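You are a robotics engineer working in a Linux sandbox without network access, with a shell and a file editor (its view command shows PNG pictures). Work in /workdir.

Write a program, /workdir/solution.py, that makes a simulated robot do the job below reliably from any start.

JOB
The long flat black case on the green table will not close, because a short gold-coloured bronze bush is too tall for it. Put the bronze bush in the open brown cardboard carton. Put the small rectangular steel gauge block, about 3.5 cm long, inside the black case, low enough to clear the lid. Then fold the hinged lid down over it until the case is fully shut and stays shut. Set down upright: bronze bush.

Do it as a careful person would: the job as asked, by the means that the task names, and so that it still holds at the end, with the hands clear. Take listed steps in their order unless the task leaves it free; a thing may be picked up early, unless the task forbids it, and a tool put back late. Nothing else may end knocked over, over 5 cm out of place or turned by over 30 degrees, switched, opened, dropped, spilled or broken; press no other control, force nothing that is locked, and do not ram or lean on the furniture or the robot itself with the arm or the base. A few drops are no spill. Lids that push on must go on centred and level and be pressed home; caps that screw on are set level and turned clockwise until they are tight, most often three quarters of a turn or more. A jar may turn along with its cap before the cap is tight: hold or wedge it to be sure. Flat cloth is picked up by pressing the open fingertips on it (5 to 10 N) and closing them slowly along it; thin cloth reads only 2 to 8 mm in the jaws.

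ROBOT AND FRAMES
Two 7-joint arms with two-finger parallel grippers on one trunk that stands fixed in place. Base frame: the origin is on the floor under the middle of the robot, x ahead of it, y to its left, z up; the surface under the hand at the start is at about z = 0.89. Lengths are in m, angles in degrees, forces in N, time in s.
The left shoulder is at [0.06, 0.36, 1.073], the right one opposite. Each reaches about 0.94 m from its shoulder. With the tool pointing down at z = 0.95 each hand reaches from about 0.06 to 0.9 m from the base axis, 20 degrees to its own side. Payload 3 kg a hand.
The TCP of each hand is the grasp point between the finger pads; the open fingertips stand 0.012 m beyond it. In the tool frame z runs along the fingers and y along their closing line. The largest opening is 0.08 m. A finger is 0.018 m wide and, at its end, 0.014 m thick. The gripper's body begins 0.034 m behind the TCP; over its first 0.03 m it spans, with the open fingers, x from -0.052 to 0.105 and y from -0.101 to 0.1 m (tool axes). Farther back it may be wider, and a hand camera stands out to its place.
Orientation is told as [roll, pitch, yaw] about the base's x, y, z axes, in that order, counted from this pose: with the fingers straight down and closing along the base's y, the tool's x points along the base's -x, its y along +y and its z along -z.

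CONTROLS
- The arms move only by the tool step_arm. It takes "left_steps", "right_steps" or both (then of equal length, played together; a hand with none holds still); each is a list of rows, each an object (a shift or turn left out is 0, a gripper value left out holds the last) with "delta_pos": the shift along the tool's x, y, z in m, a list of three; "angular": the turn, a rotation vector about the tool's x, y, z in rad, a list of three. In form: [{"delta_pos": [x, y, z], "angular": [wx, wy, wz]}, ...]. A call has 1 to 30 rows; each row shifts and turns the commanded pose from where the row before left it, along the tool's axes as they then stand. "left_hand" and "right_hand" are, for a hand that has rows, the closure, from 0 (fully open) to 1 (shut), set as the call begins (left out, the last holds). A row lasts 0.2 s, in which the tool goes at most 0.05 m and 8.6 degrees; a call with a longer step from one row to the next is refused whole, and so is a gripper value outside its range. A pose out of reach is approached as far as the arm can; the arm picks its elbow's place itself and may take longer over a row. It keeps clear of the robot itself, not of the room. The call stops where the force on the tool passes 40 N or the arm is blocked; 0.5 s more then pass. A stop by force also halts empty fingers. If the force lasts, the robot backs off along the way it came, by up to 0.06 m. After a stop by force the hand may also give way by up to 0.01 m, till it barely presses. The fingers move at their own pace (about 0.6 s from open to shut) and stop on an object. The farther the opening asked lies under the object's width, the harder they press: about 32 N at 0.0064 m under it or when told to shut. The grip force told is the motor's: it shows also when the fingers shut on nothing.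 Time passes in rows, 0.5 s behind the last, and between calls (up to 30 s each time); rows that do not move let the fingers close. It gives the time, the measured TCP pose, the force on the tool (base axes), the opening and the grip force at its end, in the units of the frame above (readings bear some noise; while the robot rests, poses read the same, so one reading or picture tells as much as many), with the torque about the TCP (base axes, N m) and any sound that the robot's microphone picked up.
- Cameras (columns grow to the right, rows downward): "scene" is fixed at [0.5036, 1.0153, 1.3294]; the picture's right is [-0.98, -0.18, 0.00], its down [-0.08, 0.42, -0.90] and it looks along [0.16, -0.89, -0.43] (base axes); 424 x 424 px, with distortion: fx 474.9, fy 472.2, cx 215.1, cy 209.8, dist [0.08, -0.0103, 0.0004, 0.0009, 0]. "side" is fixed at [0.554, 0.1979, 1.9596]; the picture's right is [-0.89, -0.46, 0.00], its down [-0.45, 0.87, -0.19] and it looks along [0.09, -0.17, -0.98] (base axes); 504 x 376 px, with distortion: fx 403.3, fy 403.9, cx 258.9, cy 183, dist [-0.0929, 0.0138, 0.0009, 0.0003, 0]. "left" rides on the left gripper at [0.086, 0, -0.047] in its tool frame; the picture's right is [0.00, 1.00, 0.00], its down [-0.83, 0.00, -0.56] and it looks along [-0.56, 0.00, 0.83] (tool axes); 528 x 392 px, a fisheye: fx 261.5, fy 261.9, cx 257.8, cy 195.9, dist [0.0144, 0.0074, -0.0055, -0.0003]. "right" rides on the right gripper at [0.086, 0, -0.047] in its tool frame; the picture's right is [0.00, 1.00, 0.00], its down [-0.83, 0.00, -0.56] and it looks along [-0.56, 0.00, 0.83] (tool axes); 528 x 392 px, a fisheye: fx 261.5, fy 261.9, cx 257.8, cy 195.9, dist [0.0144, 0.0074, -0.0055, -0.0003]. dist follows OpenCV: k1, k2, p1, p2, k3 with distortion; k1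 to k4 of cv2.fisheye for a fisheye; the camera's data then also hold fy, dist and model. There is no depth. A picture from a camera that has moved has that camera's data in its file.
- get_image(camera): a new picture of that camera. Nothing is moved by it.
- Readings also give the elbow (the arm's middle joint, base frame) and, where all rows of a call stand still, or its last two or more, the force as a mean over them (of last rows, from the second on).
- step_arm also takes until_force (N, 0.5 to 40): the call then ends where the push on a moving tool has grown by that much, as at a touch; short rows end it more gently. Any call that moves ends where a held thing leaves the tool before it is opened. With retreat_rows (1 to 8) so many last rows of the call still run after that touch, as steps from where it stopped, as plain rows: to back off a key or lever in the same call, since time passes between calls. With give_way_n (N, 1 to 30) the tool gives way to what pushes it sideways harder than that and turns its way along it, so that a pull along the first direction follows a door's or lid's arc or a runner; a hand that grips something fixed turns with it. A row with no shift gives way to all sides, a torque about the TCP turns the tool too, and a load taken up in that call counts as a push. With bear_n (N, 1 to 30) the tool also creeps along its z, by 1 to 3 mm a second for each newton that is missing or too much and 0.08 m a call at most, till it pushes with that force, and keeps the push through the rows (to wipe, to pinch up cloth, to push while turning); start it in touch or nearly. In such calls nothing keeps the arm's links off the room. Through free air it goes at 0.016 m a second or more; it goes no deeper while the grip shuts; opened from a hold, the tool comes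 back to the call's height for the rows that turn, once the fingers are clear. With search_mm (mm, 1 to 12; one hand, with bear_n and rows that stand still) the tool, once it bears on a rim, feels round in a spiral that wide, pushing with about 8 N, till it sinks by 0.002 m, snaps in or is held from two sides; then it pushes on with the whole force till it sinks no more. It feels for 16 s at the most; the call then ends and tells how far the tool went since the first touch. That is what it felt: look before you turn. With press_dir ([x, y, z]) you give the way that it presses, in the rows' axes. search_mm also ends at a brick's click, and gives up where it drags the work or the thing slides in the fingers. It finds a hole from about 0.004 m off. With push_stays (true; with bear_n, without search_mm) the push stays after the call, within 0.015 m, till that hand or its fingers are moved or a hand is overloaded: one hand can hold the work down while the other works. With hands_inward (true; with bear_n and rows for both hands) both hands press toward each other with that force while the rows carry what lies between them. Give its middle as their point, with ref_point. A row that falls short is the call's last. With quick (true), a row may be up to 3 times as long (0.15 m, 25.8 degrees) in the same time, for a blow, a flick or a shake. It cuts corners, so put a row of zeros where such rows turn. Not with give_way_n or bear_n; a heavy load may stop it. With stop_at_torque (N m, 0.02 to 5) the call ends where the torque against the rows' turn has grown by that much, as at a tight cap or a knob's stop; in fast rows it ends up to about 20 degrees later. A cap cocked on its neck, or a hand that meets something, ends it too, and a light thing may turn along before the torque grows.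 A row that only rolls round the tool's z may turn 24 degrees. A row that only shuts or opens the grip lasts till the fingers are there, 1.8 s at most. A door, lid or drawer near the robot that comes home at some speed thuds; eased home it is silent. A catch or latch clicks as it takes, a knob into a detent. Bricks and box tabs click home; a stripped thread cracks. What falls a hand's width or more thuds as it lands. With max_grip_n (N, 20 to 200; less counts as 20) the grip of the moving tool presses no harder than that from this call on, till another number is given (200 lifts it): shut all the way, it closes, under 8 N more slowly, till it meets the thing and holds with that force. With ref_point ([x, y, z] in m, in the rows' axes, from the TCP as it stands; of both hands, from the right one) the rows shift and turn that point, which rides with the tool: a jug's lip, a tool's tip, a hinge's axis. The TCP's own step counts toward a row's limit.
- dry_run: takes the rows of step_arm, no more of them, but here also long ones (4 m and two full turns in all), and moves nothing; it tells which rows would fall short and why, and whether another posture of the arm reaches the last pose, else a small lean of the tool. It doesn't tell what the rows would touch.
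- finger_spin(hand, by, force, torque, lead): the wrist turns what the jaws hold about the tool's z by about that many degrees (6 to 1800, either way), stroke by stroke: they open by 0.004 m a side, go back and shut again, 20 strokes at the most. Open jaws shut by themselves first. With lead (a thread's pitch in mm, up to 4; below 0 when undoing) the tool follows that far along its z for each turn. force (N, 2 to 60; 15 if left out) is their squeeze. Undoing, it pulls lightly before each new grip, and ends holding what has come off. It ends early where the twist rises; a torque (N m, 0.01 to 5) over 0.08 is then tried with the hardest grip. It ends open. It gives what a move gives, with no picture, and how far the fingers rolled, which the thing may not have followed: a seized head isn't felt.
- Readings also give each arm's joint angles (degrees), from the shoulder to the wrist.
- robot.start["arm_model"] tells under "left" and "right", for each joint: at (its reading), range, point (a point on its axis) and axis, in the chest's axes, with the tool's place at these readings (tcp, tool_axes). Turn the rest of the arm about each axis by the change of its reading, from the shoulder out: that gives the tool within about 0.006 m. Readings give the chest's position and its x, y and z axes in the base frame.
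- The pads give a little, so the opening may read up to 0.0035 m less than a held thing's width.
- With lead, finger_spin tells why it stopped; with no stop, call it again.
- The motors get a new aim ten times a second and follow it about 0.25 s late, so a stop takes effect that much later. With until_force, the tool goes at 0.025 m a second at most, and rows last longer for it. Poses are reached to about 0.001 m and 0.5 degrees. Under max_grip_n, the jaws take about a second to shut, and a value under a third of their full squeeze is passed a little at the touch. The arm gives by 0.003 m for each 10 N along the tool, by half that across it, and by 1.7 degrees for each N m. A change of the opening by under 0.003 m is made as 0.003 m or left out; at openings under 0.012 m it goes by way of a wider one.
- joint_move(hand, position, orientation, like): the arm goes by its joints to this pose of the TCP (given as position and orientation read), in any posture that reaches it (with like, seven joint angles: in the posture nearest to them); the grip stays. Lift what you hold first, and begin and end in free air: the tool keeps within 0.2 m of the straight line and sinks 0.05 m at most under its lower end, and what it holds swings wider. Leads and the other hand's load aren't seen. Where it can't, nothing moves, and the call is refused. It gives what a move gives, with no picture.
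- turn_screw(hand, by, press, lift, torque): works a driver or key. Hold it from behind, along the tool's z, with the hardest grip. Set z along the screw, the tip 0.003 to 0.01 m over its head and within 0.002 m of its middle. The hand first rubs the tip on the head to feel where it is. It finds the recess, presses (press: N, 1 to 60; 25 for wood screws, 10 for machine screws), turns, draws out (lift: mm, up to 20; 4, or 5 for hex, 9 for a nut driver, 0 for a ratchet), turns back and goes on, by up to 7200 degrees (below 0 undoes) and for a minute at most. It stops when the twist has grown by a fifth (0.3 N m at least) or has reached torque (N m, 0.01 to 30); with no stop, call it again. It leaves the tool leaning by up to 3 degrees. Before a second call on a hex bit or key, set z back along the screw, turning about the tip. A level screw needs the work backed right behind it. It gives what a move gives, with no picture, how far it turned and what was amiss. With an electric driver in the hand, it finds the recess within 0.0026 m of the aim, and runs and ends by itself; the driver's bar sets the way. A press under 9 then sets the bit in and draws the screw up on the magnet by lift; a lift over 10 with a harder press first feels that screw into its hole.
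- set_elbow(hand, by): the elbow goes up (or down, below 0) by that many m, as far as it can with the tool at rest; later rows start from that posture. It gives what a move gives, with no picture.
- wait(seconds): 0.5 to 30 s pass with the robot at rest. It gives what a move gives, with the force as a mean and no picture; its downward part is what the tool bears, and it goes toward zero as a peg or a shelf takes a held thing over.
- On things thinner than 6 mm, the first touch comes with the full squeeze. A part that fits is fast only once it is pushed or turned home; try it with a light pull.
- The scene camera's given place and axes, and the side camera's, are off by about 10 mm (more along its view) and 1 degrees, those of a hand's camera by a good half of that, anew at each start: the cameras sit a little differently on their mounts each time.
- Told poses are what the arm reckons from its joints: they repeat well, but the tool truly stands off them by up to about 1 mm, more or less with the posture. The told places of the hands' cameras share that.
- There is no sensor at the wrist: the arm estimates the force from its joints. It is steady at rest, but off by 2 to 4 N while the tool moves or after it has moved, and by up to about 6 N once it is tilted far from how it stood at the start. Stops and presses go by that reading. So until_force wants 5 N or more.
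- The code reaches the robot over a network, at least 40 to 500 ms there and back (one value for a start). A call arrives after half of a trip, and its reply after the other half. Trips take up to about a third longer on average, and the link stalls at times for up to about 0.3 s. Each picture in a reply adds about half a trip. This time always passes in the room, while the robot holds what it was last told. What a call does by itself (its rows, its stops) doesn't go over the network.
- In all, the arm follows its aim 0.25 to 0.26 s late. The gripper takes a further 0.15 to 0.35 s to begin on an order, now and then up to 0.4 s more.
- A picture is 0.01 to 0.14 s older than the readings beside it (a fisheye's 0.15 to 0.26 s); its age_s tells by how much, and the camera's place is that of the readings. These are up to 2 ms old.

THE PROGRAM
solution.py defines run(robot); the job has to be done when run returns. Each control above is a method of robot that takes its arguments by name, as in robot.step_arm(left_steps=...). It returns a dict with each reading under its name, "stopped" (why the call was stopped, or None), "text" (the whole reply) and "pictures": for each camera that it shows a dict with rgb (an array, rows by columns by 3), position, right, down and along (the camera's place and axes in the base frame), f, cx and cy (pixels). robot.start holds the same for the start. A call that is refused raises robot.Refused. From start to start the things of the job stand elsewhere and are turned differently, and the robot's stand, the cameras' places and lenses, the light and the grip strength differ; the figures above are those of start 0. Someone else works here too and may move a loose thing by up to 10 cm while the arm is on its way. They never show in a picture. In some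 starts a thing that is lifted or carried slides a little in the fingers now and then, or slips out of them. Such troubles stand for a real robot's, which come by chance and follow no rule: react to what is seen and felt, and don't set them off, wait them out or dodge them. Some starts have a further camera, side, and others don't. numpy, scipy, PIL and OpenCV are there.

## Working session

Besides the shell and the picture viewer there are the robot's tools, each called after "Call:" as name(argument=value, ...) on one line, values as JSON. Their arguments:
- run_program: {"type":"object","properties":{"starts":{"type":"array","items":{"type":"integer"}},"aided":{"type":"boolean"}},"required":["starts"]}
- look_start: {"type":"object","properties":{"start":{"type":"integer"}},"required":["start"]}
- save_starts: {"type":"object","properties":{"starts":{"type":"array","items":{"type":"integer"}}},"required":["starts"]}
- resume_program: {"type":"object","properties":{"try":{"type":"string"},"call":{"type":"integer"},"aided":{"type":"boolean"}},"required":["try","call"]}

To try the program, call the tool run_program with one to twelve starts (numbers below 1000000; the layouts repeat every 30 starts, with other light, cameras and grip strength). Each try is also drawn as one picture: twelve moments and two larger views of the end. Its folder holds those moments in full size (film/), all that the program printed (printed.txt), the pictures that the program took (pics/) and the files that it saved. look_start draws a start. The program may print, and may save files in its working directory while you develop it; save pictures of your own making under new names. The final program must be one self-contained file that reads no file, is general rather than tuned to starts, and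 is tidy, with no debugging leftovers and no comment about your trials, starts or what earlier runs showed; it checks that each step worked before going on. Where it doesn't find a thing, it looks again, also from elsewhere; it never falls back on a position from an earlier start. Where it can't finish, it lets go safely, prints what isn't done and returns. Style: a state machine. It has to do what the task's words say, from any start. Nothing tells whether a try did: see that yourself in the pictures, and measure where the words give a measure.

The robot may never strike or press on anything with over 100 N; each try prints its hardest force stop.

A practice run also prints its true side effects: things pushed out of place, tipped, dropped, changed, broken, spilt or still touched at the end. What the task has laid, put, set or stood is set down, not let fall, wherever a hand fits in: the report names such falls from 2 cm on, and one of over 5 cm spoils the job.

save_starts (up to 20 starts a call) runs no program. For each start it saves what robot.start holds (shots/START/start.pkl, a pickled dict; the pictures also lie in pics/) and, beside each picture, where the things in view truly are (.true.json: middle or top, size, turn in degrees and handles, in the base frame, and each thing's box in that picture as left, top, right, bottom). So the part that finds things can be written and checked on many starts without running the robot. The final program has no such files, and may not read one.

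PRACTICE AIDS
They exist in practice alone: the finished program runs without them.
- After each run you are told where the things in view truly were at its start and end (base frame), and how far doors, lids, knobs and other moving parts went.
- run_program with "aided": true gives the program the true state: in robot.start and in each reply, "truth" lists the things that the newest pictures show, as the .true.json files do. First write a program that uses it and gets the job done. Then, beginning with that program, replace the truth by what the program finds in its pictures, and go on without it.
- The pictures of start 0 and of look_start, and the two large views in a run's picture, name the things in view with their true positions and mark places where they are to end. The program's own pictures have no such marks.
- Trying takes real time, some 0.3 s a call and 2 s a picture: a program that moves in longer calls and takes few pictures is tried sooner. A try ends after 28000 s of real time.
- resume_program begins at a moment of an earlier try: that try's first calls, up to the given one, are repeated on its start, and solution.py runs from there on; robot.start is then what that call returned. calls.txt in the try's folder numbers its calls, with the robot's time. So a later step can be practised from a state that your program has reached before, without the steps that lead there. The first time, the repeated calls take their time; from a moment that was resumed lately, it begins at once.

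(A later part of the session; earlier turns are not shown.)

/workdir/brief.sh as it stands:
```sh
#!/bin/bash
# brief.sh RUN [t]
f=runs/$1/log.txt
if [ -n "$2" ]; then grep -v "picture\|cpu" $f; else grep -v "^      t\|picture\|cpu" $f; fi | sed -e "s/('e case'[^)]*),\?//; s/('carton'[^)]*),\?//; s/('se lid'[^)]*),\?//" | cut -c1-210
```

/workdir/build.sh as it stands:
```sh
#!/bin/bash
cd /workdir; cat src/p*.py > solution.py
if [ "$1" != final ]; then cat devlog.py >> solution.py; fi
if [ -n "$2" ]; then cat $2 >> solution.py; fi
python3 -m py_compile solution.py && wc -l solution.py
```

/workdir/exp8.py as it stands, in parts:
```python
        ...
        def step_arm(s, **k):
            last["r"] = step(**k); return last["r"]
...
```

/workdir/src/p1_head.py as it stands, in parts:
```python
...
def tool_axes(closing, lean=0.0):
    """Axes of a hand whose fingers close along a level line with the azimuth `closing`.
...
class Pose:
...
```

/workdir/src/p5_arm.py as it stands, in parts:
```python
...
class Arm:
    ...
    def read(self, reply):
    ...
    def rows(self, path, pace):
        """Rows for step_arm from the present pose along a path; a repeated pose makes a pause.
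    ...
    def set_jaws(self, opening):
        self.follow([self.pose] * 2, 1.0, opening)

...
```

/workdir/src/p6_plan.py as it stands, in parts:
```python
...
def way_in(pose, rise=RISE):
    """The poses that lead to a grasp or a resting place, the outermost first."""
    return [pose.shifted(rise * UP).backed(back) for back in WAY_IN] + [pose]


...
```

Call:
run_program(starts=[192,252,1152,222], aided=true)

```text
start 192: the program ran to its end; ended at 295 s after 93 calls; force stops 0; side effects: none; picture: runs/035_start192/film.png
truly, at the start (base frame, m): bronze bush middle [0.659, -0.015, 0.906], turned 90.0 degrees; parts carton top [0.573, 0.271, 0.893], turned 68.0 degrees; gauge block middle [0.924, 0.032, 0.897], turned -160.0 degrees; gauge case top [0.659, -0.015, 0.894], turned 93.0 degrees; gauge case lid middle [0.664, -0.084, 0.955], turned to 105.0 degrees (shut 0.0, open 105.0); red clipboard middle [0.559, -0.262, 0.896], turned 84.0 degrees; job list sheet middle [0.559, -0.275, 0.893], its own corners [[0.441, -0.399, 0.893], [0.65, -0.42, 0.893], [0.677, -0.151, 0.893], [0.468, -0.131, 0.893]], 100% lying open; red clipboard clip middle [0.573, -0.132, 0.901], turned to -0.0 degrees (shut 0.0, open 28.0); open parts carton middle [0.573, 0.271, 0.92], turned 68.0 degrees; marker pen middle [0.541, 0.177, 0.902], turned 91.0 degrees; black gauge case middle [0.659, -0.015, 0.899], turned 93.0 degrees; packing list sheet middle [0.861, -0.291, 0.89], its own corners [[0.943, -0.135, 0.89], [0.73, -0.173, 0.891], [0.778, -0.447, 0.89], [0.991, -0.41, 0.89]], 100% lying open; stores slip middle [0.859, -0.048, 0.89], its own corners [[0.912, -0.096, 0.89], [0.896, 0.013, 0.89], [0.807, 0.001, 0.89], [0.823, -0.108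, 0.89]], 100% lying open
truly, at the end (base frame, m): bronze bush middle [0.594, 0.286, 0.905], turned -11.0 degrees; parts carton top [0.573, 0.271, 0.893], turned 68.0 degrees; gauge block middle [0.658, -0.018, 0.901], turned 3.0 degrees; gauge case top [0.659, -0.015, 0.894], turned 93.0 degrees; gauge case lid middle [0.661, -0.015, 0.914], turned to -0.0 degrees (shut 0.0, open 105.0)
truly, parts that move: gauge case lid turns from 0 (shut) to 105 (open) degrees: 105 at the start, -0 to 105 on the way, -0 at the end; red clipboard clip turns from 0 (shut) to 28 (open) degrees: -0 at the start, -0 to -0 on the way, -0 at the end
grasp: the bronze bush is no longer where it was
The job is done.
t 295.4 pictures 31 surveys 1

start 252: the program ran to its end; ended at 1080 s after 348 calls; force stops 0; side effects: none; picture: runs/035_start252/film.png
truly, at the start (base frame, m): bronze bush middle [0.659, -0.015, 0.906], turned 90.0 degrees; parts carton top [0.573, 0.271, 0.893], turned 68.0 degrees; gauge block middle [0.924, 0.032, 0.897], turned -160.0 degrees; gauge case top [0.659, -0.015, 0.894], turned 93.0 degrees; gauge case lid middle [0.664, -0.084, 0.955], turned to 105.0 degrees (shut 0.0, open 105.0); red clipboard middle [0.559, -0.262, 0.896], turned 84.0 degrees; job list sheet middle [0.559, -0.275, 0.893], its own corners [[0.441, -0.399, 0.893], [0.65, -0.42, 0.893], [0.677, -0.151, 0.893], [0.468, -0.131, 0.893]], 100% lying open; marker pen middle [0.541, 0.177, 0.902], turned 91.0 degrees; red clipboard clip middle [0.573, -0.132, 0.901], turned to -0.0 degrees (shut 0.0, open 28.0); open parts carton middle [0.573, 0.271, 0.92], turned 68.0 degrees; black gauge case middle [0.659, -0.015, 0.899], turned 93.0 degrees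; packing list sheet middle [0.861, -0.291, 0.89], its own corners [[0.943, -0.135, 0.89], [0.73, -0.173, 0.891], [0.778, -0.447, 0.89], [0.991, -0.41, 0.89]], 100% lying open; stores slip middle [0.859, -0.048, 0.89], its own corners [[0.912, -0.096, 0.89], [0.896, 0.013, 0.89], [0.807, 0.001, 0.89], [0.823, -0.108, 0.89]], 100% lying open
truly, at the end (base frame, m): bronze bush middle [0.586, 0.321, 0.905], turned 13.0 degrees; parts carton top [0.572, 0.274, 0.893], turned 68.0 degrees; gauge block middle [0.953, 0.026, 0.897], turned -146.0 degrees; gauge case top [0.659, -0.015, 0.894], turned 93.0 degrees; gauge case lid middle [0.664, -0.084, 0.955], turned to 105.0 degrees (shut 0.0, open 105.0)
truly, parts that move: gauge case lid turns from 0 (shut) to 105 (open) degrees: 105 at the start, 105 to 105 on the way, 105 at the end; red clipboard clip turns from 0 (shut) to 28 (open) degrees: -0 at the start, -0 to -0 on the way, -0 at the end
grasp: the part has slipped out of the fingers
carry: the part has slipped out of the fingers
grasp the left forearm leant on something, up to 17 N
grasp the left forearm leant on something, up to 20 N
grasp the left forearm leant on something, up to 20 N
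grasp: the jaws have not got the gauge block
recover the left forearm leant on something, up to 15 N
plan: no hand can take the gauge block
plan: no hand can take the gauge block
plan: no hand can take the gauge block
plan: no hand can take the gauge block
plan: no hand can take the gauge block
plan: no hand can take the gauge block
plan: no hand can take the gauge block
plan: no hand can take the gauge block
plan: no hand can take the gauge block
plan: no hand can take the gauge block
plan: no hand can take the gauge block
plan: no hand can take the gauge block
Not done: the gauge block is not in the case; the case is not shut.
t 1080.0 pictures 131 surveys 12

start 1152: the program ran to its end; ended at 367 s after 114 calls; force stops 0; side effects: none; picture: runs/035_start1152/film.png
truly, at the start (base frame, m): bronze bush middle [0.659, -0.015, 0.906], turned 90.0 degrees; parts carton top [0.573, 0.271, 0.893], turned 68.0 degrees; gauge block middle [0.924, 0.032, 0.897], turned -160.0 degrees; gauge case top [0.659, -0.015, 0.894], turned 93.0 degrees; gauge case lid middle [0.664, -0.084, 0.955], turned to 105.0 degrees (shut 0.0, open 105.0); open parts carton middle [0.573, 0.271, 0.92], turned 68.0 degrees; marker pen middle [0.541, 0.176, 0.902], turned 91.0 degrees; job list sheet middle [0.559, -0.275, 0.893], its own corners [[0.441, -0.4, 0.893], [0.65, -0.42, 0.893], [0.677, -0.151, 0.893], [0.468, -0.131, 0.893]], 100% lying open; red clipboard middle [0.559, -0.263, 0.896], turned 84.0 degrees; red clipboard clip middle [0.573, -0.132, 0.901], turned to -0.0 degrees (shut 0.0, open 28.0); packing list sheet middle [0.86, -0.292, 0.89], its own corners [[0.943, -0.135, 0.89], [0.73, -0.173, 0.891], [0.778, -0.448, 0.89], [0.991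, -0.41, 0.89]], 100% lying open; black gauge case middle [0.659, -0.015, 0.899], turned 93.0 degrees
truly, at the end (base frame, m): bronze bush middle [0.571, 0.321, 0.905], turned 154.0 degrees; parts carton top [0.573, 0.271, 0.893], turned 68.0 degrees; gauge block middle [0.656, -0.016, 0.898], turned -86.0 degrees; gauge case top [0.66, -0.015, 0.894], turned 93.0 degrees; gauge case lid middle [0.661, -0.015, 0.914], turned to -0.0 degrees (shut 0.0, open 105.0)
truly, parts that move: gauge case lid turns from 0 (shut) to 105 (open) degrees: 105 at the start, -0 to 105 on the way, -0 at the end; red clipboard clip turns from 0 (shut) to 28 (open) degrees: -0 at the start, -0 to -0 on the way, -0 at the end
grasp: the part has slipped out of the fingers
carry: the part has slipped out of the fingers
carry: the part has slipped out of the fingers
The job is done.
t 366.9 pictures 36 surveys 1

start 222: the program ran to its end; ended at 592 s after 195 calls; force stops 0; side effects: none; picture: runs/035_start222/film.png
truly, at the start (base frame, m): bronze bush middle [0.659, -0.015, 0.906], turned 90.0 degrees; parts carton top [0.573, 0.271, 0.893], turned 68.0 degrees; gauge block middle [0.924, 0.032, 0.897], turned -160.0 degrees; gauge case top [0.659, -0.015, 0.894], turned 93.0 degrees; gauge case lid middle [0.664, -0.084, 0.955], turned to 105.0 degrees (shut 0.0, open 105.0); job list sheet middle [0.559, -0.275, 0.893], its own corners [[0.441, -0.399, 0.893], [0.65, -0.42, 0.893], [0.677, -0.151, 0.893], [0.468, -0.131, 0.893]], 100% lying open; marker pen middle [0.541, 0.177, 0.902], turned 91.0 degrees; red clipboard middle [0.559, -0.262, 0.896], turned 84.0 degrees; open parts carton middle [0.573, 0.271, 0.92], turned 68.0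 degrees; red clipboard clip middle [0.573, -0.132, 0.901], turned to -0.0 degrees (shut 0.0, open 28.0); black gauge case middle [0.659, -0.015, 0.899], turned 93.0 degrees
truly, at the end (base frame, m): bronze bush middle [0.565, 0.323, 0.905], turned -163.0 degrees; parts carton top [0.571, 0.272, 0.893], turned 68.0 degrees; gauge block middle [0.657, -0.019, 0.898], turned 98.0 degrees; gauge case top [0.659, -0.015, 0.894], turned 93.0 degrees; gauge case lid middle [0.661, -0.015, 0.914], turned to -0.0 degrees (shut 0.0, open 105.0)
truly, parts that move: gauge case lid turns from 0 (shut) to 105 (open) degrees: 105 at the start, -0 to 105 on the way, -0 at the end; red clipboard clip turns from 0 (shut) to 28 (open) degrees: -0 at the start, -0 to -0 on the way, -0 at the end
carry: the part has slipped out of the fingers
grasp: the bronze bush is no longer where it was
carry: the part has slipped out of the fingers
The job is done.
t 591.7 pictures 61 surveys 1
```

```bash
cd /workdir && ./brief.sh 035_start252 | head -90; cat devlog.py
```

```text
SURVEY step 0
    search [('Block[0.9237, 0.033, 110.0, 0.89, 0.014]', 0.69), ('Block[0.6585, -0.043, 65.0, 0.894, 0.035]', 0.23), ('Block[0.7013, -0.0398, 0.0, 0.894, 0.035]', 0.22)]
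    Case[0.658, -0.0185, 2.625, 105.0] Carton[0.57, 0.269, 68.25]
    truth [('e bush', [0.659, -0.015, 0.906], 90.0, 0), (' block', [0.924, 0.032, 0.897], -160.0, 0),   ]
SEARCH step 0
    search [('Bush[0.66, -0.0169, 32.5, 0.894, 1.0, 0.0]', 0.85), ('Bush[0.66, -0.0173, 15.0, 0.894, 1.0, 0.0]', 0.83), ('Bush[0.452, -0.1995, 92.5, 0.89, 0.0, 0.0]', 0.08)]
INSPECT step 0
    search [('Bush[0.6585, -0.0149, 11.25, 0.894, 1.0, 0.0]', 0.92)]
    truth [('e bush', [0.659, -0.015, 0.906], 90.0, 0), (' block', [0.924, 0.032, 0.897], -160.0, 0),   ]
PLAN step 0
GRASP step 0
    grip left [ 0.6585 -0.0149  0.92  ] closing 20 lean 0->0 open 0.047 skew 0 cost 0.56 direct True
    confirm Bush[0.6604, -0.016, 100.1802, 0.894, 1.0, 1.0] 0.93
    !! Setback('the part has slipped out of the fingers')
RECOVER step 0
INSPECT step 0
    search [('Bush[0.6249, -0.0328, 35.0, 0.894, 0.0, 0.0]', 0.9)]
    truth [('e bush', [0.625, -0.034, 0.906], 126.0, 91), (' block', [0.924, 0.032, 0.897], -160.0, 0),   ]
TELL_ENDS step 0
PLAN step 0
GRASP step 0
    grip right [ 0.6227 -0.0295  0.911 ] closing -145 lean -35->-35 open 0.037 skew 0 cost 7.56 direct False
    confirm Bush[0.6245, -0.0343, 35.891, 0.894, 0.0, -1.0] 0.91
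CARRY step 0
    !! Setback('the part has slipped out of the fingers')
RECOVER step 0
INSPECT step 0
    search [('Bush[0.6186, -0.0285, 16.25, 0.894, 0.0, 0.0]', 0.89), ('Bush[0.5475, 0.1026, 0.0, 0.893, 1.0, 0.0]', 0.0)]
    truth [('e bush', [0.619, -0.029, 0.906], -75.0, 90), (' block', [0.924, 0.032, 0.897], -160.0, 0),   ]
TELL_ENDS step 0
PLAN step 0
GRASP step 0
    grip left [ 0.6186 -0.0285  0.909 ] closing 4 lean 7->7 open 0.053 skew -12 cost 5.50 direct False
    confirm Bush[0.6197, -0.0304, 12.4914, 0.894, 0.0, -1.0] 0.94
CARRY step 0
SET_DOWN step 0
INSPECT step 0
    search [('Bush[0.7206, 0.1388, 86.25, 0.89, 0.0, 0.0]', 0.81)]
    truth [('e bush', [0.722, 0.139, 0.902], 176.0, 89), (' block', [0.924, 0.032, 0.897], -160.0, 0),   ]
TELL_ENDS step 0
PLAN step 0
GRASP step 0
    grip left [0.7212 0.14   0.9066] closing 154 lean -50->25 open 0.055 skew -24 cost 1.78 direct True
    confirm Bush[0.7221, 0.1403, 92.736, 0.89, 0.0, 1.0] 0.83
CARRY step 0
SET_DOWN step 0
INSPECT step 0
    search [('Bush[0.587, 0.3162, 0.0, 0.893, 1.0, 0.0]', 0.9), ('Bush[0.739, 0.4289, 0.0, 0.89, 1.0, 0.0]', 0.0), ('Bush[0.677, 0.4649, 0.0, 0.89, 1.0, 0.0]', 0.0)]
    truth [('e bush', [0.586, 0.316, 0.905], 14.0, 0), (' block', [0.924, 0.032, 0.897], -160.0, 0),   ]
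TELL_ENDS step 0
SEARCH step 1
    search [('Block[0.9237, 0.033, 110.0, 0.89, 0.014]', 0.69), ('Block[0.6585, -0.043, 65.0, 0.894, 0.035]', 0.23), ('Block[0.7013, -0.0398, 0.0, 0.894, 0.035]', 0.22)]
INSPECT step 1
    search [('Block[0.9227, 0.0335, 110.0, 0.89, 0.014]', 0.95), ('Block[0.9227, 0.0328, 110.0, 0.89, 0.009]', 0.47), ('Block[0.8575, 0.0005, 5.0, 0.89, 0.035]', 0.29)]
    truth [('e bush', [0.586, 0.316, 0.905], 14.0, 0), (' block', [0.924, 0.032, 0.897], -160.0, 0),   ]
PLAN step 1
GRASP step 1
    grip left [0.9173 0.0336 0.9068] closing -91 lean -47->-47 open 0.058 skew 0 cost 5.69 direct False
    confirm Block[0.9227, 0.0328, 110.0, 0.89, 0.014] 0.83
    LEANT the left forearm leant on something, up to 17 N
    LEANT the left forearm leant on something, up to 20 N
    LEANT the left forearm leant on something, up to 20 N
    !! Setback('the jaws have not got the gauge block')
RECOVER step 1
    LEANT the left forearm leant on something, up to 15 N
INSPECT step 1
    search [('Block[0.9517, 0.0265, 125.0, 0.89, 0.014]', 0.52), ('Block[0.8557, -0.023, 5.0, 0.89, 0.009]', 0.3), ('Block[0.8595, -0.0672, 10.0, 0.89, 0.009]', 0.27)]
    search [('Block[0.9517, 0.0265, 125.0, 0.89, 0.014]', 0.87), ('Block[0.9517, 0.025, 125.0, 0.89, 0.009]', 0.42), ('Block[0.8587, -0.023, 5.0, 0.89, 0.009]', 0.29)]
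    truth [('e bush', [0.586, 0.321, 0.905], 13.0, 0), (' block', [0.953, 0.026, 0.897], -146.0, 0),   ]
PLAN step 1
    !! Setback('no hand can take the gauge block')
RECOVER step 1
SURVEY step 1
    search [('Block[0.953, 0.0248, 120.0, 0.89, 0.014]', 0.41), ('Block[0.9185, -0.1275, 90.0, 0.89, 0.014]', 0.1), ('Block[0.6575, -0.375, 120.0, 0.89, 0.014]', 0.04)]
    Case[0.657, -0.0185, 2.8125, 105.0] Carton[0.569, 0.273, 67.6875]
    truth [('e bush', [0.586, 0.321, 0.905], 13.0, 0), (' block', [0.953, 0.026, 0.897], -146.0, 0),   ]
SEARCH step 1
    search [('Block[0.953, 0.0248, 120.0, 0.89, 0.014]', 0.41), ('Block[0.9185, -0.1275, 90.0, 0.89, 0.014]', 0.1), ('Block[0.6575, -0.375, 120.0, 0.89, 0.014]', 0.04)]
INSPECT step 1
    search [('Block[0.952, 0.0253, 125.0, 0.89, 0.014]', 0.86), ('Block[0.952, 0.023, 125.0, 0.89, 0.009]', 0.53), ('Block[0.859, -0.0062, 5.0, 0.89, 0.035]', 0.41)]
    truth [('e bush', [0.586, 0.321, 0.905], 13.0, 0), (' block', [0.953, 0.026, 0.897], -146.0, 0),   ]
PLAN step 1
    !! Setback('no hand can take the gauge block')
RECOVER step 1
SURVEY step 1
    search [('Block[0.953, 0.024, 125.0, 0.89, 0.014]', 0.49), ('Block[0.9177, -0.1283, 90.0, 0.89, 0.014]', 0.1), ('Block[0.8172, -0.5115, 155.0, 0.89, 0.014]', 0.07)]
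    Case[0.656, -0.0195, 3.1875, 105.0] Carton[0.5685, 0.2715, 67.6875]
    truth [('e bush', [0.586, 0.321, 0.905], 13.0, 0), (' block', [0.953, 0.026, 0.897], -146.0, 0),   ]
SEARCH step 1
    search [('Block[0.953, 0.024, 125.0, 0.89, 0.014]', 0.49), ('Block[0.9177, -0.1283, 90.0, 0.89, 0.014]', 0.1), ('Block[0.8172, -0.5115, 155.0, 0.89, 0.014]', 0.07)]


# ---- dev
import pickle,time
_LOG=[];_out=open('log.txt','w');_T={};_t=[0]
def _p(*a): print(*a,file=_out,flush=True)
class _R:
    def __init__(s,r): s.r=r;s.start=r.start;s.Refused=r.Refused;s.note(r.start)
    def note(s,x):
        for t in x.get('truth') or []: _T[t['name']]=t
        return x
    def get_image(s,**k): return s.note(s.r.get_image(**k))
    def step_arm(s,**k):
        x=s.r.step_arm(**k);h='left' if 'left_steps' in k else 'right';_t[0]=x['t']
        _p('      t%.1f'%x['t'],h[0],len(k[h+'_steps']),x[h+'_position'],x[h+'_orientation'],'F',x[h+'_ft_force'],'w',x[h+'_gripper_width'],'j7',x[h+'_joint angles'][6],'el%.2f'%x[h+'_elbow'][2],(x['stopped'] or '')[:70],x.get('heard',''))
        for l in x['text'].splitlines():
            if 'leant' in l: _p('    LEANT',l);print(_S[0],l)
        return x
_view=Arm.view
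def _v(self,pic):
    _LOG.append(dict(side=self.side,pic=pic,p=self.pose.p,axes=self.pose.axes,opening=self.opening,load=self.load,truth=dict(_T),state=_S[0],step=_J[0].step if _J else 0))
    _p('    picture',len(_LOG)-1);return _view(self,pic)
Arm.view=_v;_S=['start'];_J=[]
def _d(q): return 'None' if q is None else type(q).__name__+str([round(float(v),4) for v in q.__dict__.values()])
_search=Scene.search
def _s(self,kind,views,near=None):
    f=_search(self,kind,views,near);_p('    search',[(_d(q),round(s,2)) for q,s in f[:3]]);return f
Scene.search=_s
def _wrap(name):
    f=getattr(Job,name)
    def g(self):
        _S[0]=name;_p(name.upper(),'step',self.step);t=time.process_time()
        if name=='grasp':
            G=self.grip;_p('    grip',self.arm.side,G.pose.p.round(4),'closing %.0f lean %.0f->%.0f open %.3f skew %.0f cost %.2f direct %s'%(azimuth(G.pose.axes[:,1]),np.degrees(np.arcsin(-G.pose.axes[2,0])),G.lean,G.opening,G.held.yaw-self.part.yaw,G.cost,self.direct))
        try: r=f(self)
        except Exception as e: _p('    !!',repr(e));raise
        if name=='survey': _p('   ',_d(self.scene.case),_d(self.scene.carton))
        if name in('inspect','check_lid','survey','swing_lid'): _p('    truth',[(n[-6:],t.get('now',t['centre']),t.get('yaw'),t.get('tilt')) for n,t in _T.items() if n in('bronze bush','gauge block','gauge case lid','black gauge case','open parts carton')])
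        _p('    cpu %.1f'%(time.process_time()-t));return r
    setattr(Job,name,g)
for _s_ in State: _wrap(_s_.value)
_fit=fit_part
def fit_part(g,v,i,any_posture=True):
    r=_fit(g,v,i,any_posture)
    if not any_posture: _p('    confirm',_d(r[0]),round(r[1],2))
    return r
def run(robot):
    J=Job(_R(robot));_J.append(J)
    try: J.run()
    finally:
        J.end()
        print('t',_t[0],'pictures',len(_LOG),'surveys',J.surveys)
        pickle.dump(dict(views=_LOG,mounts={a.side:a.camera.mount for a in J.arms},start={k:v for k,v in robot.start.items() if k!='pictures'}),open('data.pkl','wb'))
```

View /workdir/runs/035_start252/film.png

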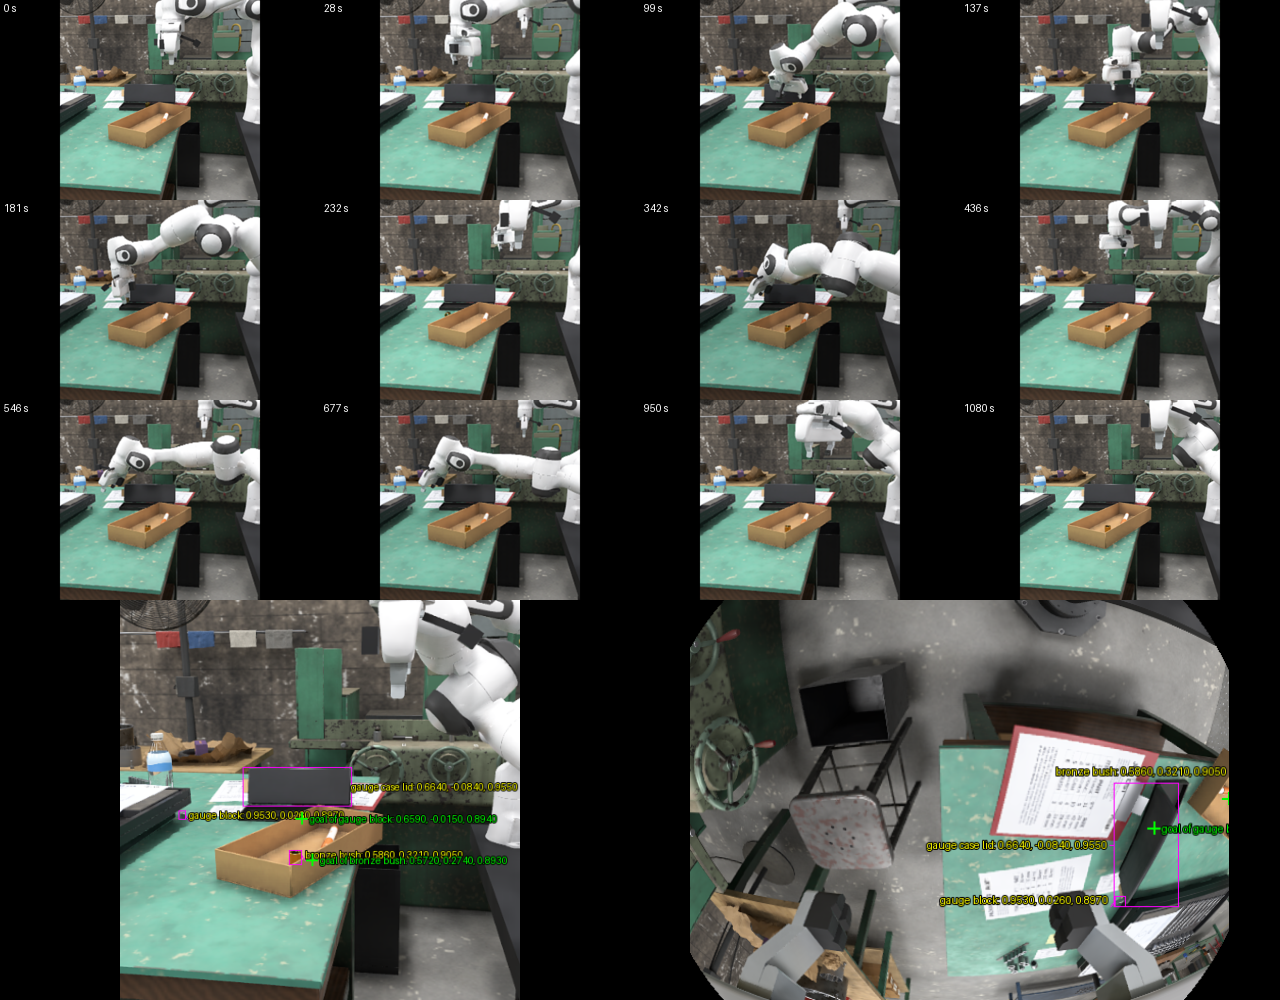

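```bash
cd /workdir && ./brief.sh 035_start252 t | awk '/^PLAN step 1/{n++} n==1' | head -40; echo ------; for r in 035_start192 035_start1152 035_start222; do echo == $r; ./brief.sh $r t | awk '/^PLAN step 1/{n++} n==1' | head -22; done
```

```text
PLAN step 1
GRASP step 1
    grip left [0.9173 0.0336 0.9068] closing -91 lean -47->-47 open 0.058 skew 0 cost 5.69 direct False
      t323.5 l 15 [0.8768, 0.0338, 0.9446] [0.0, 47.0, 178.8] F [-0.3, 1.2, 2.0] w 0.0581 j7 -113.0 el1.13  
    confirm Block[0.9227, 0.0328, 110.0, 0.89, 0.014] 0.83
      t327.3 l 11 [0.919, 0.0359, 0.9117] [0.2, 47.1, 179.6] F [-0.1, 1.7, 2.0] w 0.0581 j7 -130.0 el1.05  
    LEANT the left forearm leant on something, up to 17 N
      t329.2 l 2 [0.9191, 0.0354, 0.9116] [-0.3, 47.3, 179.1] F [-0.7, 1.4, 2.2] w 0.0 j7 -130.4 el1.04  
    LEANT the left forearm leant on something, up to 20 N
      t330.6 l 2 [0.9191, 0.0363, 0.9113] [-0.2, 47.4, 179.4] F [-1.3, 1.3, 2.5] w 0.0584 j7 -129.2 el1.05  
    LEANT the left forearm leant on something, up to 20 N
    !! Setback('the jaws have not got the gauge block')
RECOVER step 1
      t334.6 l 17 [0.8742, 0.034, 0.9476] [-0.4, 47.2, 179.1] F [-0.1, 1.1, 2.1] w 0.0584 j7 -111.8 el1.13  
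    LEANT the left forearm leant on something, up to 15 N
INSPECT step 1
      t338.7 l 15 [0.824, 0.0523, 1.002] [0.2, 15.0, 169.9] F [0.8, 1.5, 1.3] w 0.0801 j7 -147.1 el1.16  
      t341.9 l 11 [0.8017, 0.055, 0.9727] [0.1, 29.7, 170.2] F [-1.3, 0.3, 1.6] w 0.0801 j7 -129.1 el1.17  
    search [('Block[0.9517, 0.0265, 125.0, 0.89, 0.014]', 0.52), ('Block[0.8557, -0.023, 5.0, 0.89, 0.009]', 0.3), ('Block[0.8595, -0.0672, 10.0, 0.89, 0.009]', 0.27)]
      t346.9 l 11 [0.8527, 0.0431, 0.9808] [-0.1, 30.1, 170.0] F [-1.8, 1.1, 2.6] w 0.0801 j7 -138.3 el1.15  
      t349.6 l 9 [0.8524, 0.0441, 0.9807] [-0.1, 30.1, 170.0] F [-1.6, 0.4, 2.7] w 0.0801 j7 -138.3 el1.15  
      t352.3 l 9 [0.8308, 0.0483, 0.9724] [-0.1, 30.1, 170.0] F [-0.5, 2.8, 3.4] w 0.0801 j7 -133.6 el1.15  
    search [('Block[0.9517, 0.0265, 125.0, 0.89, 0.014]', 0.87), ('Block[0.9517, 0.025, 125.0, 0.89, 0.009]', 0.42), ('Block[0.8587, -0.023, 5.0, 0.89, 0.009]', 0.29)]
    truth [('e bush', [0.586, 0.321, 0.905], 13.0, 0), (' block', [0.953, 0.026, 0.897], -146.0, 0),   ]
------
== 035_start192
PLAN step 1
GRASP step 1
    grip left [0.918  0.0328 0.9068] closing -91 lean -47->-47 open 0.058 skew 0 cost 5.69 direct False
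      t157.2 l 15 [0.8783, 0.0333, 0.9439] [-0.3, 47.0, 179.0] F [0.4, -0.3, -1.0] w 0.0581 j7 -118.5 el1.17  
    confirm Block[0.9235, 0.0328, 110.0, 0.89, 0.014] 0.92
      t161.6 l 14 [0.9179, 0.033, 0.9064] [0.4, 46.9, 179.0] F [-0.3, -0.9, -0.7] w 0.0581 j7 -133.5 el1.06  
      t163.8 l 2 [0.9179, 0.0332, 0.9064] [0.4, 46.9, 179.0] F [-0.5, -0.9, -0.7] w 0.0345 j7 -133.4 el1.06  
      t167.4 l 15 [0.8775, 0.0336, 0.9445] [-0.3, 46.8, 179.0] F [0.5, 0.0, -0.9] w 0.0345 j7 -118.7 el1.17  
CARRY step 1
      t174.2 l 30 [0.8382, 0.1019, 0.9807] [28.3, -24.0, -84.6] F [0.3, -0.4, -0.5] w 0.0345 j7 -57.8 el1.25  
      t180.9 l 30 [0.7673, 0.2248, 0.9797] [-0.4, 47.2, 80.1] F [0.5, 0.3, 1.1] w 0.0345 j7 66.9 el1.25  
      t181.9 l 2 [0.7669, 0.2246, 0.9584] [-0.4, 47.1, 80.5] F [0.1, -0.1, 0.7] w 0.0345 j7 65.7 el1.25  
SET_DOWN step 1
      t184.9 l 4 [0.7617, 0.1857, 0.9225] [0.2, 47.0, 80.7] F [0.7, 0.8, 0.9] w 0.0345 j7 65.5 el1.24  
      t188.4 l 15 [0.7615, 0.1852, 0.9064] [0.2, 47.0, 80.6] F [1.0, 0.5, 1.7] w 0.0345 j7 64.6 el1.23 stopped in row 14 (left hand): the force on the tool changed by as muc 
      t189.9 l 2 [0.7615, 0.1852, 0.9064] [0.2, 47.0, 80.6] F [1.0, 0.4, 1.5] w 0.0576 j7 64.6 el1.23  
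      t192.3 l 9 [0.7671, 0.2253, 0.9594] [-0.3, 46.8, 80.7] F [0.1, 0.0, 0.2] w 0.0576 j7 66.0 el1.25  
INSPECT step 1
      t196.1 l 13 [0.7873, 0.2514, 1.0041] [0.1, 15.1, 70.0] F [0.5, -0.6, -0.3] w 0.0796 j7 72.3 el1.26  
      t199.6 l 12 [0.7682, 0.2009, 1.0283] [-0.3, -11.7, 69.8] F [-0.4, -0.9, 1.0] w 0.0796 j7 88.8 el1.29  
    search [('Block[0.7603, 0.1803, 10.0, 0.89, 0.014]', 0.93), ('Block[0.7603, 0.1833, 15.0, 0.89, 0.009]', 0.47), ('Block[0.7656, 0.1743, 0.0, 0.89, 0.035]', 0.14)]
    truth [('e bush', [0.594, 0.286, 0.905], -11.0, 0), (' block', [0.761, 0.18, 0.897], 102.0, 0),   ]
== 035_start1152
PLAN step 1
GRASP step 1
    grip left [0.9173 0.0321 0.9068] closing -91 lean -47->-47 open 0.058 skew 0 cost 5.69 direct False
      t130.9 l 30 [0.8778, 0.0329, 1.0001] [0.2, 46.9, 179.4] F [0.1, 0.8, 2.8] w 0.0581 j7 -121.8 el1.20  
      t132.4 l 4 [0.8778, 0.0325, 0.9441] [0.2, 46.9, 179.5] F [0.4, -0.1, 2.2] w 0.0581 j7 -117.2 el1.17  
    confirm Block[0.916, 0.0313, 85.0, 0.89, 0.014] 0.02
      t136.8 l 13 [0.917, 0.0321, 0.9068] [-0.3, 47.1, 178.6] F [-1.0, 0.6, 1.1] w 0.0581 j7 -132.0 el1.06  
      t138.9 l 2 [0.917, 0.0322, 0.9067] [-0.4, 47.1, 178.6] F [-1.0, 0.5, 1.3] w 0.0343 j7 -132.0 el1.06  
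      t141.9 l 14 [0.889, 0.0326, 0.9326] [0.4, 47.2, 179.2] F [0.8, 1.1, 0.5] w 0.0 j7 -119.6 el1.15 stopped in row 12 (left hand): the held thing left the tool; the comma 
    !! Setback('the part has slipped out of the fingers')
RECOVER step 1
      t143.6 l 5 [0.8536, 0.0335, 0.9646] [0.5, 47.2, 179.3] F [0.7, 0.4, 1.8] w 0.0 j7 -112.9 el1.21  
INSPECT step 1
      t148.2 l 16 [0.8134, 0.0459, 1.0049] [-0.1, 15.1, 169.9] F [-0.5, 0.6, 0.3] w 0.0796 j7 -154.9 el1.22  
      t151.6 l 11 [0.7557, 0.056, 0.9994] [-0.1, 29.7, 170.1] F [0.1, 0.9, 0.9] w 0.0796 j7 -139.0 el1.30  
    search [('Block[0.9045, 0.0323, 115.0, 0.89, 0.014]', 0.93), ('Block[0.9038, 0.0309, 115.0, 0.89, 0.009]', 0.49), ('Block[0.864, -0.0824, 5.0, 0.89, 0.009]', 0.28)]
    truth [('e bush', [0.571, 0.321, 0.905], 154.0, 0), (' block', [0.905, 0.032, 0.897], -157.0, 0),   ]
== 035_start222
PLAN step 1
GRASP step 1
    grip left [0.918  0.0313 0.9068] closing -91 lean -47->-47 open 0.058 skew 0 cost 5.69 direct False
      t474.9 l 13 [0.878, 0.0321, 0.9435] [-0.2, 47.1, 179.0] F [2.4, -1.5, 0.7] w 0.0581 j7 -174.8 el1.11  
    confirm Block[0.9235, 0.0305, 110.0, 0.89, 0.014] 0.85
      t479.8 l 16 [0.9176, 0.0307, 0.9069] [-0.2, 47.1, 178.9] F [0.6, -1.7, 0.4] w 0.0581 j7 -158.9 el1.04  
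      t481.2 l 2 [0.9177, 0.031, 0.907] [-0.1, 47.1, 179.0] F [0.9, -2.3, -0.1] w 0.0347 j7 -158.9 el1.04  
      t485.3 l 17 [0.8777, 0.0326, 0.9445] [0.0, 47.1, 178.9] F [-0.1, 0.8, 0.3] w 0.0347 j7 -175.5 el1.11  
CARRY step 1
      t488.5 l 22 [0.8142, 0.0843, 0.9798] [-2.4, 38.8, -143.4] F [-0.7, -1.8, 2.0] w 0.0 j7 -132.2 el1.12 stopped in row 12 (left hand): the held thing left the tool; the comma 
    !! Setback('the part has slipped out of the fingers')
RECOVER step 1
      t489.5 l 2 [0.8142, 0.0844, 0.9799] [-2.5, 38.7, -143.5] F [-0.9, -1.1, 2.2] w 0.0 j7 -132.4 el1.12  
INSPECT step 1
      t493.5 l 12 [0.7477, 0.0455, 1.0044] [0.0, 14.9, -150.1] F [1.5, -1.9, 2.8] w 0.0799 j7 -145.6 el1.20  
      t496.8 l 11 [0.8028, 0.0788, 0.9943] [0.0, 14.9, -150.1] F [1.7, 0.3, 0.5] w 0.0799 j7 -145.7 el1.17  
    search [('Block[0.835, 0.0653, 130.0, 0.89, 0.009]', 0.96), ('Block[0.8357, 0.0661, 130.0, 0.89, 0.014]', 0.43), ('Block[0.8155, 0.0106, 0.0, 0.89, 0.035]', 0.35)]
    truth [('e bush', [0.565, 0.323, 0.905], -163.0, 0), (' block', [0.835, 0.067, 0.894], -143.0, 90),   ]
```

```bash
cd /workdir && ls runs | grep ^034; for r in runs/034_*; do r=${r#runs/}; echo == $r; ./brief.sh $r t | awk '/^PLAN step 1/{n++} n==1' | grep -A14 "^GRASP" | head -16 | cut -c1-170; done
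```

```text
034_start153
034_start162
034_start166
034_start192
034_start222
034_start252
== 034_start153
GRASP step 1
    grip left [0.8949 0.1103 0.9068] closing -60 lean -47->-47 open 0.057 skew 0 cost 2.59 direct True
      t165.4 l 16 [0.86, 0.0902, 0.9444] [0.3, 47.3, -149.7] F [-0.4, -1.2, -2.2] w 0.057 j7 -89.9 el1.20  
    confirm Block[0.901, 0.1138, 115.0, 0.89, 0.014] 0.82
      t169.3 l 6 [0.8947, 0.1102, 0.9069] [-0.2, 46.8, -150.0] F [0.0, -0.4, -2.6] w 0.057 j7 -95.3 el1.13  
      t170.8 l 2 [0.8947, 0.1102, 0.9069] [-0.2, 46.8, -150.0] F [0.0, -0.4, -2.6] w 0.0341 j7 -95.3 el1.13  
      t173.2 l 8 [0.8603, 0.0907, 0.9442] [-0.1, 47.0, -150.0] F [-1.3, -0.7, -3.9] w 0.0341 j7 -90.6 el1.19  
CARRY step 1
      t180.1 l 30 [0.7501, 0.0598, 0.9615] [-8.1, -28.0, -17.5] F [1.0, 0.0, -1.0] w 0.0341 j7 4.9 el1.30  
      t185.4 l 23 [0.6528, 0.0312, 0.9634] [-0.2, 47.0, 92.2] F [-1.7, -3.1, 0.2] w 0.0341 j7 72.9 el1.32  
SET_DOWN step 1
      t188.8 l 4 [0.6552, -0.0094, 0.9258] [-0.3, 47.0, 92.7] F [-1.1, -1.5, 2.4] w 0.0341 j7 73.1 el1.29  
      t192.8 l 15 [0.6557, -0.009, 0.9109] [0.4, 46.9, 93.2] F [-0.4, -2.0, 1.6] w 0.0341 j7 72.3 el1.29 stopped in row 15 (left hand): the force on the tool changed by a
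      t194.3 l 2 [0.6557, -0.0091, 0.9108] [0.4, 46.9, 93.2] F [-0.4, -2.3, 1.2] w 0.0573 j7 72.3 el1.29  
      t196.9 l 9 [0.6525, 0.0316, 0.9638] [0.4, 46.9, 93.2] F [-0.6, -2.3, -0.8] w 0.0573 j7 73.5 el1.32  
== 034_start162
GRASP step 1
    grip left [0.9173 0.0321 0.9068] closing -91 lean -47->-47 open 0.058 skew 0 cost 5.69 direct False
      t132.6 l 30 [0.8772, 0.0337, 1.0] [0.0, 46.9, 179.2] F [-4.4, -0.1, -3.2] w 0.058 j7 -122.5 el1.20  
      t134.1 l 4 [0.8767, 0.0331, 0.9436] [0.1, 46.9, 179.2] F [-3.4, -0.4, -1.9] w 0.058 j7 -117.8 el1.17  
    confirm Block[0.8852, -0.007, 0.0, 0.89, 0.014] -0.0
      t138.4 l 13 [0.9175, 0.0328, 0.9075] [-0.1, 47.3, 179.1] F [-4.1, 0.4, -2.3] w 0.058 j7 -131.8 el1.06  
      t140.4 l 2 [0.9176, 0.0329, 0.9075] [-0.1, 47.3, 179.1] F [-4.2, 0.3, -2.3] w 0.0344 j7 -131.8 el1.06  
      t143.8 l 14 [0.8769, 0.0333, 0.943] [0.0, 46.8, 178.7] F [-2.8, 1.0, -4.2] w 0.0344 j7 -118.7 el1.17  
CARRY step 1
      t150.9 l 30 [0.8444, 0.0948, 1.0209] [30.6, -16.5, -94.1] F [-1.8, 0.0, -1.4] w 0.0344 j7 -67.5 el1.26  
      t157.6 l 30 [0.7765, 0.2238, 1.0021] [-0.2, 46.8, 69.1] F [0.8, -0.1, -0.7] w 0.0344 j7 65.5 el1.21  
      t158.9 l 3 [0.7765, 0.2236, 0.9606] [-0.1, 46.8, 69.1] F [1.2, -0.5, 0.4] w 0.0344 j7 63.0 el1.20  
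SET_DOWN step 1
      t162.0 l 4 [0.7629, 0.1862, 0.9218] [-0.1, 46.8, 69.1] F [1.4, 0.8, 0.6] w 0.0344 j7 61.3 el1.20  
      t165.6 l 15 [0.763, 0.1861, 0.9073] [0.0, 47.0, 69.1] F [0.0, 0.0, 0.6] w 0.0344 j7 60.6 el1.20 stopped in row 14 (left hand): the force on the tool changed by as m
== 034_start166
GRASP step 1
    grip right [ 0.888  -0.1773  0.9069] closing -25 lean -44->-44 open 0.062 skew 40 cost 3.93 direct True
      t174.1 r 30 [0.8713, -0.2118, 0.9462] [-0.2, 44.2, -115.0] F [0.5, 0.5, 1.1] w 0.0619 j7 88.6 el1.21  
      t174.9 r 1 [0.8711, -0.2117, 0.9459] [-0.3, 44.1, -115.0] F [0.4, 0.5, 1.0] w 0.0619 j7 88.6 el1.21  
    confirm Block[0.8972, -0.1728, 25.0, 0.89, 0.014] 0.87
      t178.2 r 6 [0.888, -0.1767, 0.9075] [-0.3, 44.1, -115.0] F [0.9, 0.4, 1.6] w 0.0619 j7 91.5 el1.16  
      t180.0 r 2 [0.8882, -0.1771, 0.9078] [-0.2, 44.2, -115.4] F [0.3, 2.4, 1.8] w 0.0082 j7 91.6 el1.16  
      t182.1 r 8 [0.8719, -0.2124, 0.9466] [0.2, 43.7, -114.8] F [0.4, -2.3, 1.0] w 0.0082 j7 88.9 el1.21  
CARRY step 1
      t188.8 r 30 [0.7965, -0.1256, 1.0599] [6.4, -17.5, -10.9] F [2.5, 2.6, 0.7] w 0.0082 j7 28.1 el1.30  
      t192.8 r 29 [0.715, -0.0338, 1.0601] [-13.6, 38.3, 86.5] F [-0.6, 1.6, 1.2] w 0.0 j7 -52.2 el1.23 stopped in row 17 (right hand): the held thing left the tool; the 
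    !! Setback('the part has slipped out of the fingers')
RECOVER step 1
      t193.7 r 2 [0.7151, -0.0337, 1.0599] [-13.7, 38.3, 86.3] F [0.0, 1.2, 1.2] w 0.0 j7 -52.1 el1.23  
INSPECT step 1
== 034_start192
GRASP step 1
    grip left [0.9165 0.0329 0.9068] closing -91 lean -47->-47 open 0.058 skew 0 cost 5.69 direct False
      t127.0 l 13 [0.8756, 0.0335, 0.9437] [0.3, 47.2, 179.4] F [1.1, -0.5, -0.8] w 0.0581 j7 -118.0 el1.18  
    confirm Block[0.9235, 0.0328, 110.0, 0.89, 0.014] 0.96
      t130.9 l 11 [0.9168, 0.0328, 0.9068] [-0.2, 46.9, 178.7] F [0.0, -0.7, -1.5] w 0.0581 j7 -132.8 el1.06  
      t132.8 l 2 [0.9167, 0.0328, 0.9066] [-0.2, 46.9, 178.7] F [0.0, -0.5, -1.6] w 0.0345 j7 -132.8 el1.06  
      t135.8 l 12 [0.8761, 0.0344, 0.9447] [-0.2, 46.9, 178.7] F [-0.1, 0.1, -1.4] w 0.0345 j7 -119.1 el1.18  
CARRY step 1
      t138.4 l 21 [0.8379, 0.0644, 0.9791] [-0.8, 42.8, -163.7] F [0.1, -0.5, -0.1] w 0.0 j7 -104.6 el1.24 stopped in row 9 (left hand): the held thing left the tool; the
    !! Setback('the part has slipped out of the fingers')
RECOVER step 1
      t139.4 l 2 [0.8372, 0.0643, 0.9799] [-0.8, 42.8, -163.8] F [0.0, -0.7, -0.1] w 0.0 j7 -104.7 el1.24  
INSPECT step 1
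      t143.6 l 13 [0.7617, 0.0506, 1.0044] [0.1, 15.2, -170.1] F [0.2, -1.3, -0.7] w 0.0794 j7 -132.0 el1.27  
      t146.9 l 12 [0.8257, 0.0674, 0.9929] [-0.3, 14.8, 170.1] F [0.8, -0.6, -1.1] w 0.0794 j7 -158.6 el1.21  
== 034_start222
GRASP step 1
    grip left [0.9165 0.0314 0.9068] closing -91 lean -47->-47 open 0.058 skew 0 cost 5.69 direct False
      t161.3 l 13 [0.8765, 0.0318, 0.9432] [-0.3, 47.0, 178.8] F [-0.4, -2.7, 0.0] w 0.0581 j7 -118.1 el1.17  
    confirm Block[0.9235, 0.0305, 110.0, 0.89, 0.014] 0.77
      t165.3 l 12 [0.9165, 0.0315, 0.9072] [0.2, 47.2, 179.1] F [-0.5, -0.4, 0.0] w 0.0581 j7 -131.8 el1.06  
      t167.5 l 2 [0.9166, 0.0317, 0.9074] [0.2, 47.2, 179.1] F [-0.3, -0.3, 0.0] w 0.0347 j7 -131.8 el1.06  
      t170.7 l 13 [0.876, 0.0321, 0.9448] [0.1, 46.6, 179.1] F [1.8, -1.0, 0.0] w 0.0347 j7 -118.7 el1.17  
CARRY step 1
      t177.6 l 30 [0.8377, 0.1009, 0.98] [28.0, -23.9, -84.4] F [-0.1, -2.1, 0.5] w 0.0347 j7 -58.7 el1.25  
      t184.2 l 30 [0.767, 0.2265, 0.9791] [-0.4, 46.9, 80.3] F [3.0, -1.4, 0.8] w 0.0347 j7 66.6 el1.25  
      t185.3 l 2 [0.7671, 0.2266, 0.9585] [-0.5, 46.8, 80.3] F [3.7, -1.2, 0.7] w 0.0347 j7 65.3 el1.25  
SET_DOWN step 1
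      t188.5 l 4 [0.7616, 0.1861, 0.9219] [-0.1, 47.3, 80.5] F [1.4, -2.7, 2.0] w 0.0347 j7 64.8 el1.24  
      t192.0 l 15 [0.7618, 0.1877, 0.9074] [0.2, 47.0, 80.7] F [1.5, -1.0, 2.6] w 0.0347 j7 64.2 el1.23 stopped in row 14 (left hand): the force on the tool changed by as
      t193.5 l 2 [0.7618, 0.1877, 0.9074] [0.2, 47.0, 80.7] F [1.6, -1.0, 2.4] w 0.0575 j7 64.2 el1.23  
== 034_start252
GRASP step 1
    grip left [0.9165 0.0329 0.9068] closing -91 lean -47->-47 open 0.058 skew 0 cost 5.69 direct False
      t128.6 l 15 [0.8766, 0.0332, 0.9447] [0.1, 47.2, 179.0] F [-0.7, 0.8, 2.9] w 0.0581 j7 -118.4 el1.18  
    confirm Block[0.9235, 0.032, 110.0, 0.89, 0.014] 0.83
      t132.4 l 11 [0.9171, 0.0329, 0.906] [-0.1, 47.0, 178.8] F [-0.2, 0.8, 1.3] w 0.0581 j7 -132.6 el1.06  
      t134.5 l 2 [0.9171, 0.0329, 0.906] [-0.1, 47.0, 178.8] F [-0.2, 0.9, 1.4] w 0.0347 j7 -132.6 el1.06  
      t137.6 l 12 [0.8755, 0.0334, 0.9449] [-0.1, 47.1, 178.8] F [-0.4, 0.6, 1.6] w 0.0347 j7 -118.6 el1.18  
CARRY step 1
      t140.4 l 30 [0.8683, 0.0487, 0.98] [24.2, 37.5, -149.4] F [-0.8, 0.2, 2.2] w 0.0 j7 -105.1 el1.21 stopped in row 11 (left hand): the held thing left the tool; the c
    !! Setback('the part has slipped out of the fingers')
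RECOVER step 1
      t141.4 l 2 [0.8682, 0.0487, 0.9801] [24.1, 37.6, -149.6] F [-1.0, -0.2, 2.2] w 0.0 j7 -105.2 el1.21  
INSPECT step 1
      t145.7 l 15 [0.7926, 0.0625, 1.0041] [0.1, 14.9, 170.0] F [0.0, 1.6, 1.5] w 0.0801 j7 -154.1 el1.25  
      t148.9 l 11 [0.7476, 0.0697, 0.9723] [0.2, 29.9, 170.4] F [-1.2, 1.6, 2.8] w 0.0801 j7 -137.1 el1.30  
```

```bash
cd /workdir && grep -n "" runs/035_start252/calls.txt | sed -n 95,112p | cut -c1-220; grep -c set_elbow src/*.py; ls; grep -h "LEANT" -r runs/*/log.txt | wc -l; grep -l "LEANT" -r runs/*/log.txt
```

```text
95:95 281.3 s step_arm
96:96 281.5 s get_image
97:97 285.0 s step_arm
98:98 285.1 s get_image
99:99 288.8 s step_arm
100:100 289.0 s get_image
101:101 294.3 s step_arm
102:102 294.4 s get_image
103:103 301.3 s step_arm
104:104 302.6 s step_arm
105:105 302.7 s get_image
106:106 310.6 s step_arm
107:107 310.7 s get_image
108:108 313.7 s step_arm
109:109 313.9 s get_image
110:110 323.5 s step_arm
111:111 323.6 s get_image
112:112 327.3 s step_arm
src/p1_head.py:0
src/p2_view.py:0
src/p3_things.py:0
src/p4_scene.py:0
src/p5_arm.py:0
src/p6_plan.py:0
src/p7_job.py:0
__pycache__
b2.sh
brief.sh
build.sh
camlib.py
collect.py
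data
dev.py
devlog.py
ed.py
exp1.py
exp2.py
exp3.py
exp4.py
exp5.py
exp6.py
exp7.py
exp8.py
exp_base.py
lay.py
mk_set.py
mont.py
pics
runs
shots
show.py
solution.py
src
start0
summ.py
t_108.py
t_108b.py
t_12.py
t_18.py
t_18b.py
t_18c.py
t_18d.py
t_48.py
t_89.py
t_all.py
t_arm.py
t_arm2.py
t_b.py
t_bottle.py
t_c.py
t_cal.py
t_conf.py
t_crop.py
t_crop2.py
t_e.py
t_edge.py
t_edge2.py
t_edge3.py
t_edge4.py
t_end.py
t_fall.py
t_false.py
t_find.py
t_flip.py
t_fore.py
t_fuzz.py
t_g2.py
t_gap.py
t_glint.py
t_grain.py
t_insp.py
t_look.py
t_paper.py
t_part.py
t_plan.py
t_post.py
t_reach.py
t_reach2.py
t_rough.py
t_scores.py
t_see.py
t_shade.py
t_show.py
t_shuffle.py
t_top.py
t_tray.py
t_why.py
5
runs/031_start1152/log.txt
runs/035_start252/log.txt
```

```bash
cd /workdir && cat > exp9.py <<'EOF'

def run(robot):
    a=Arm(robot,'left')
    def show(tag,x): 
        print(tag,x['left_position'],x['left_orientation'],x['left_joint angles'],x['left_elbow'],[l for l in x.get('text','').splitlines() if 'leant' in l or 'elbow' in l.lower() and not l.startswith(('left_','right_'))])
    show('start',robot.start)
    p0=a.pose
    x=robot.set_elbow(hand='left',by=0.2);show('up',x);a.read(x)
    g=Pose(np.array([0.9173,0.0336,0.9068]),tool_axes(-91,-47))
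    for p in way_in(g,0)[1:]:
        x=robot.step_arm(left_steps=a.rows([p,p],0.02));a.read(x);show('in',x)
    x=robot.set_elbow(hand='left',by=0.2);show('up',x);a.read(x)
    a.set_jaws(0.0);print(a.opening)
    x=robot.step_arm(left_steps=a.rows([p0,p0],0.012));a.read(x);show('out',x);print(a.opening)
EOF
./build.sh final exp9.py
```

```text
1979 solution.py
```

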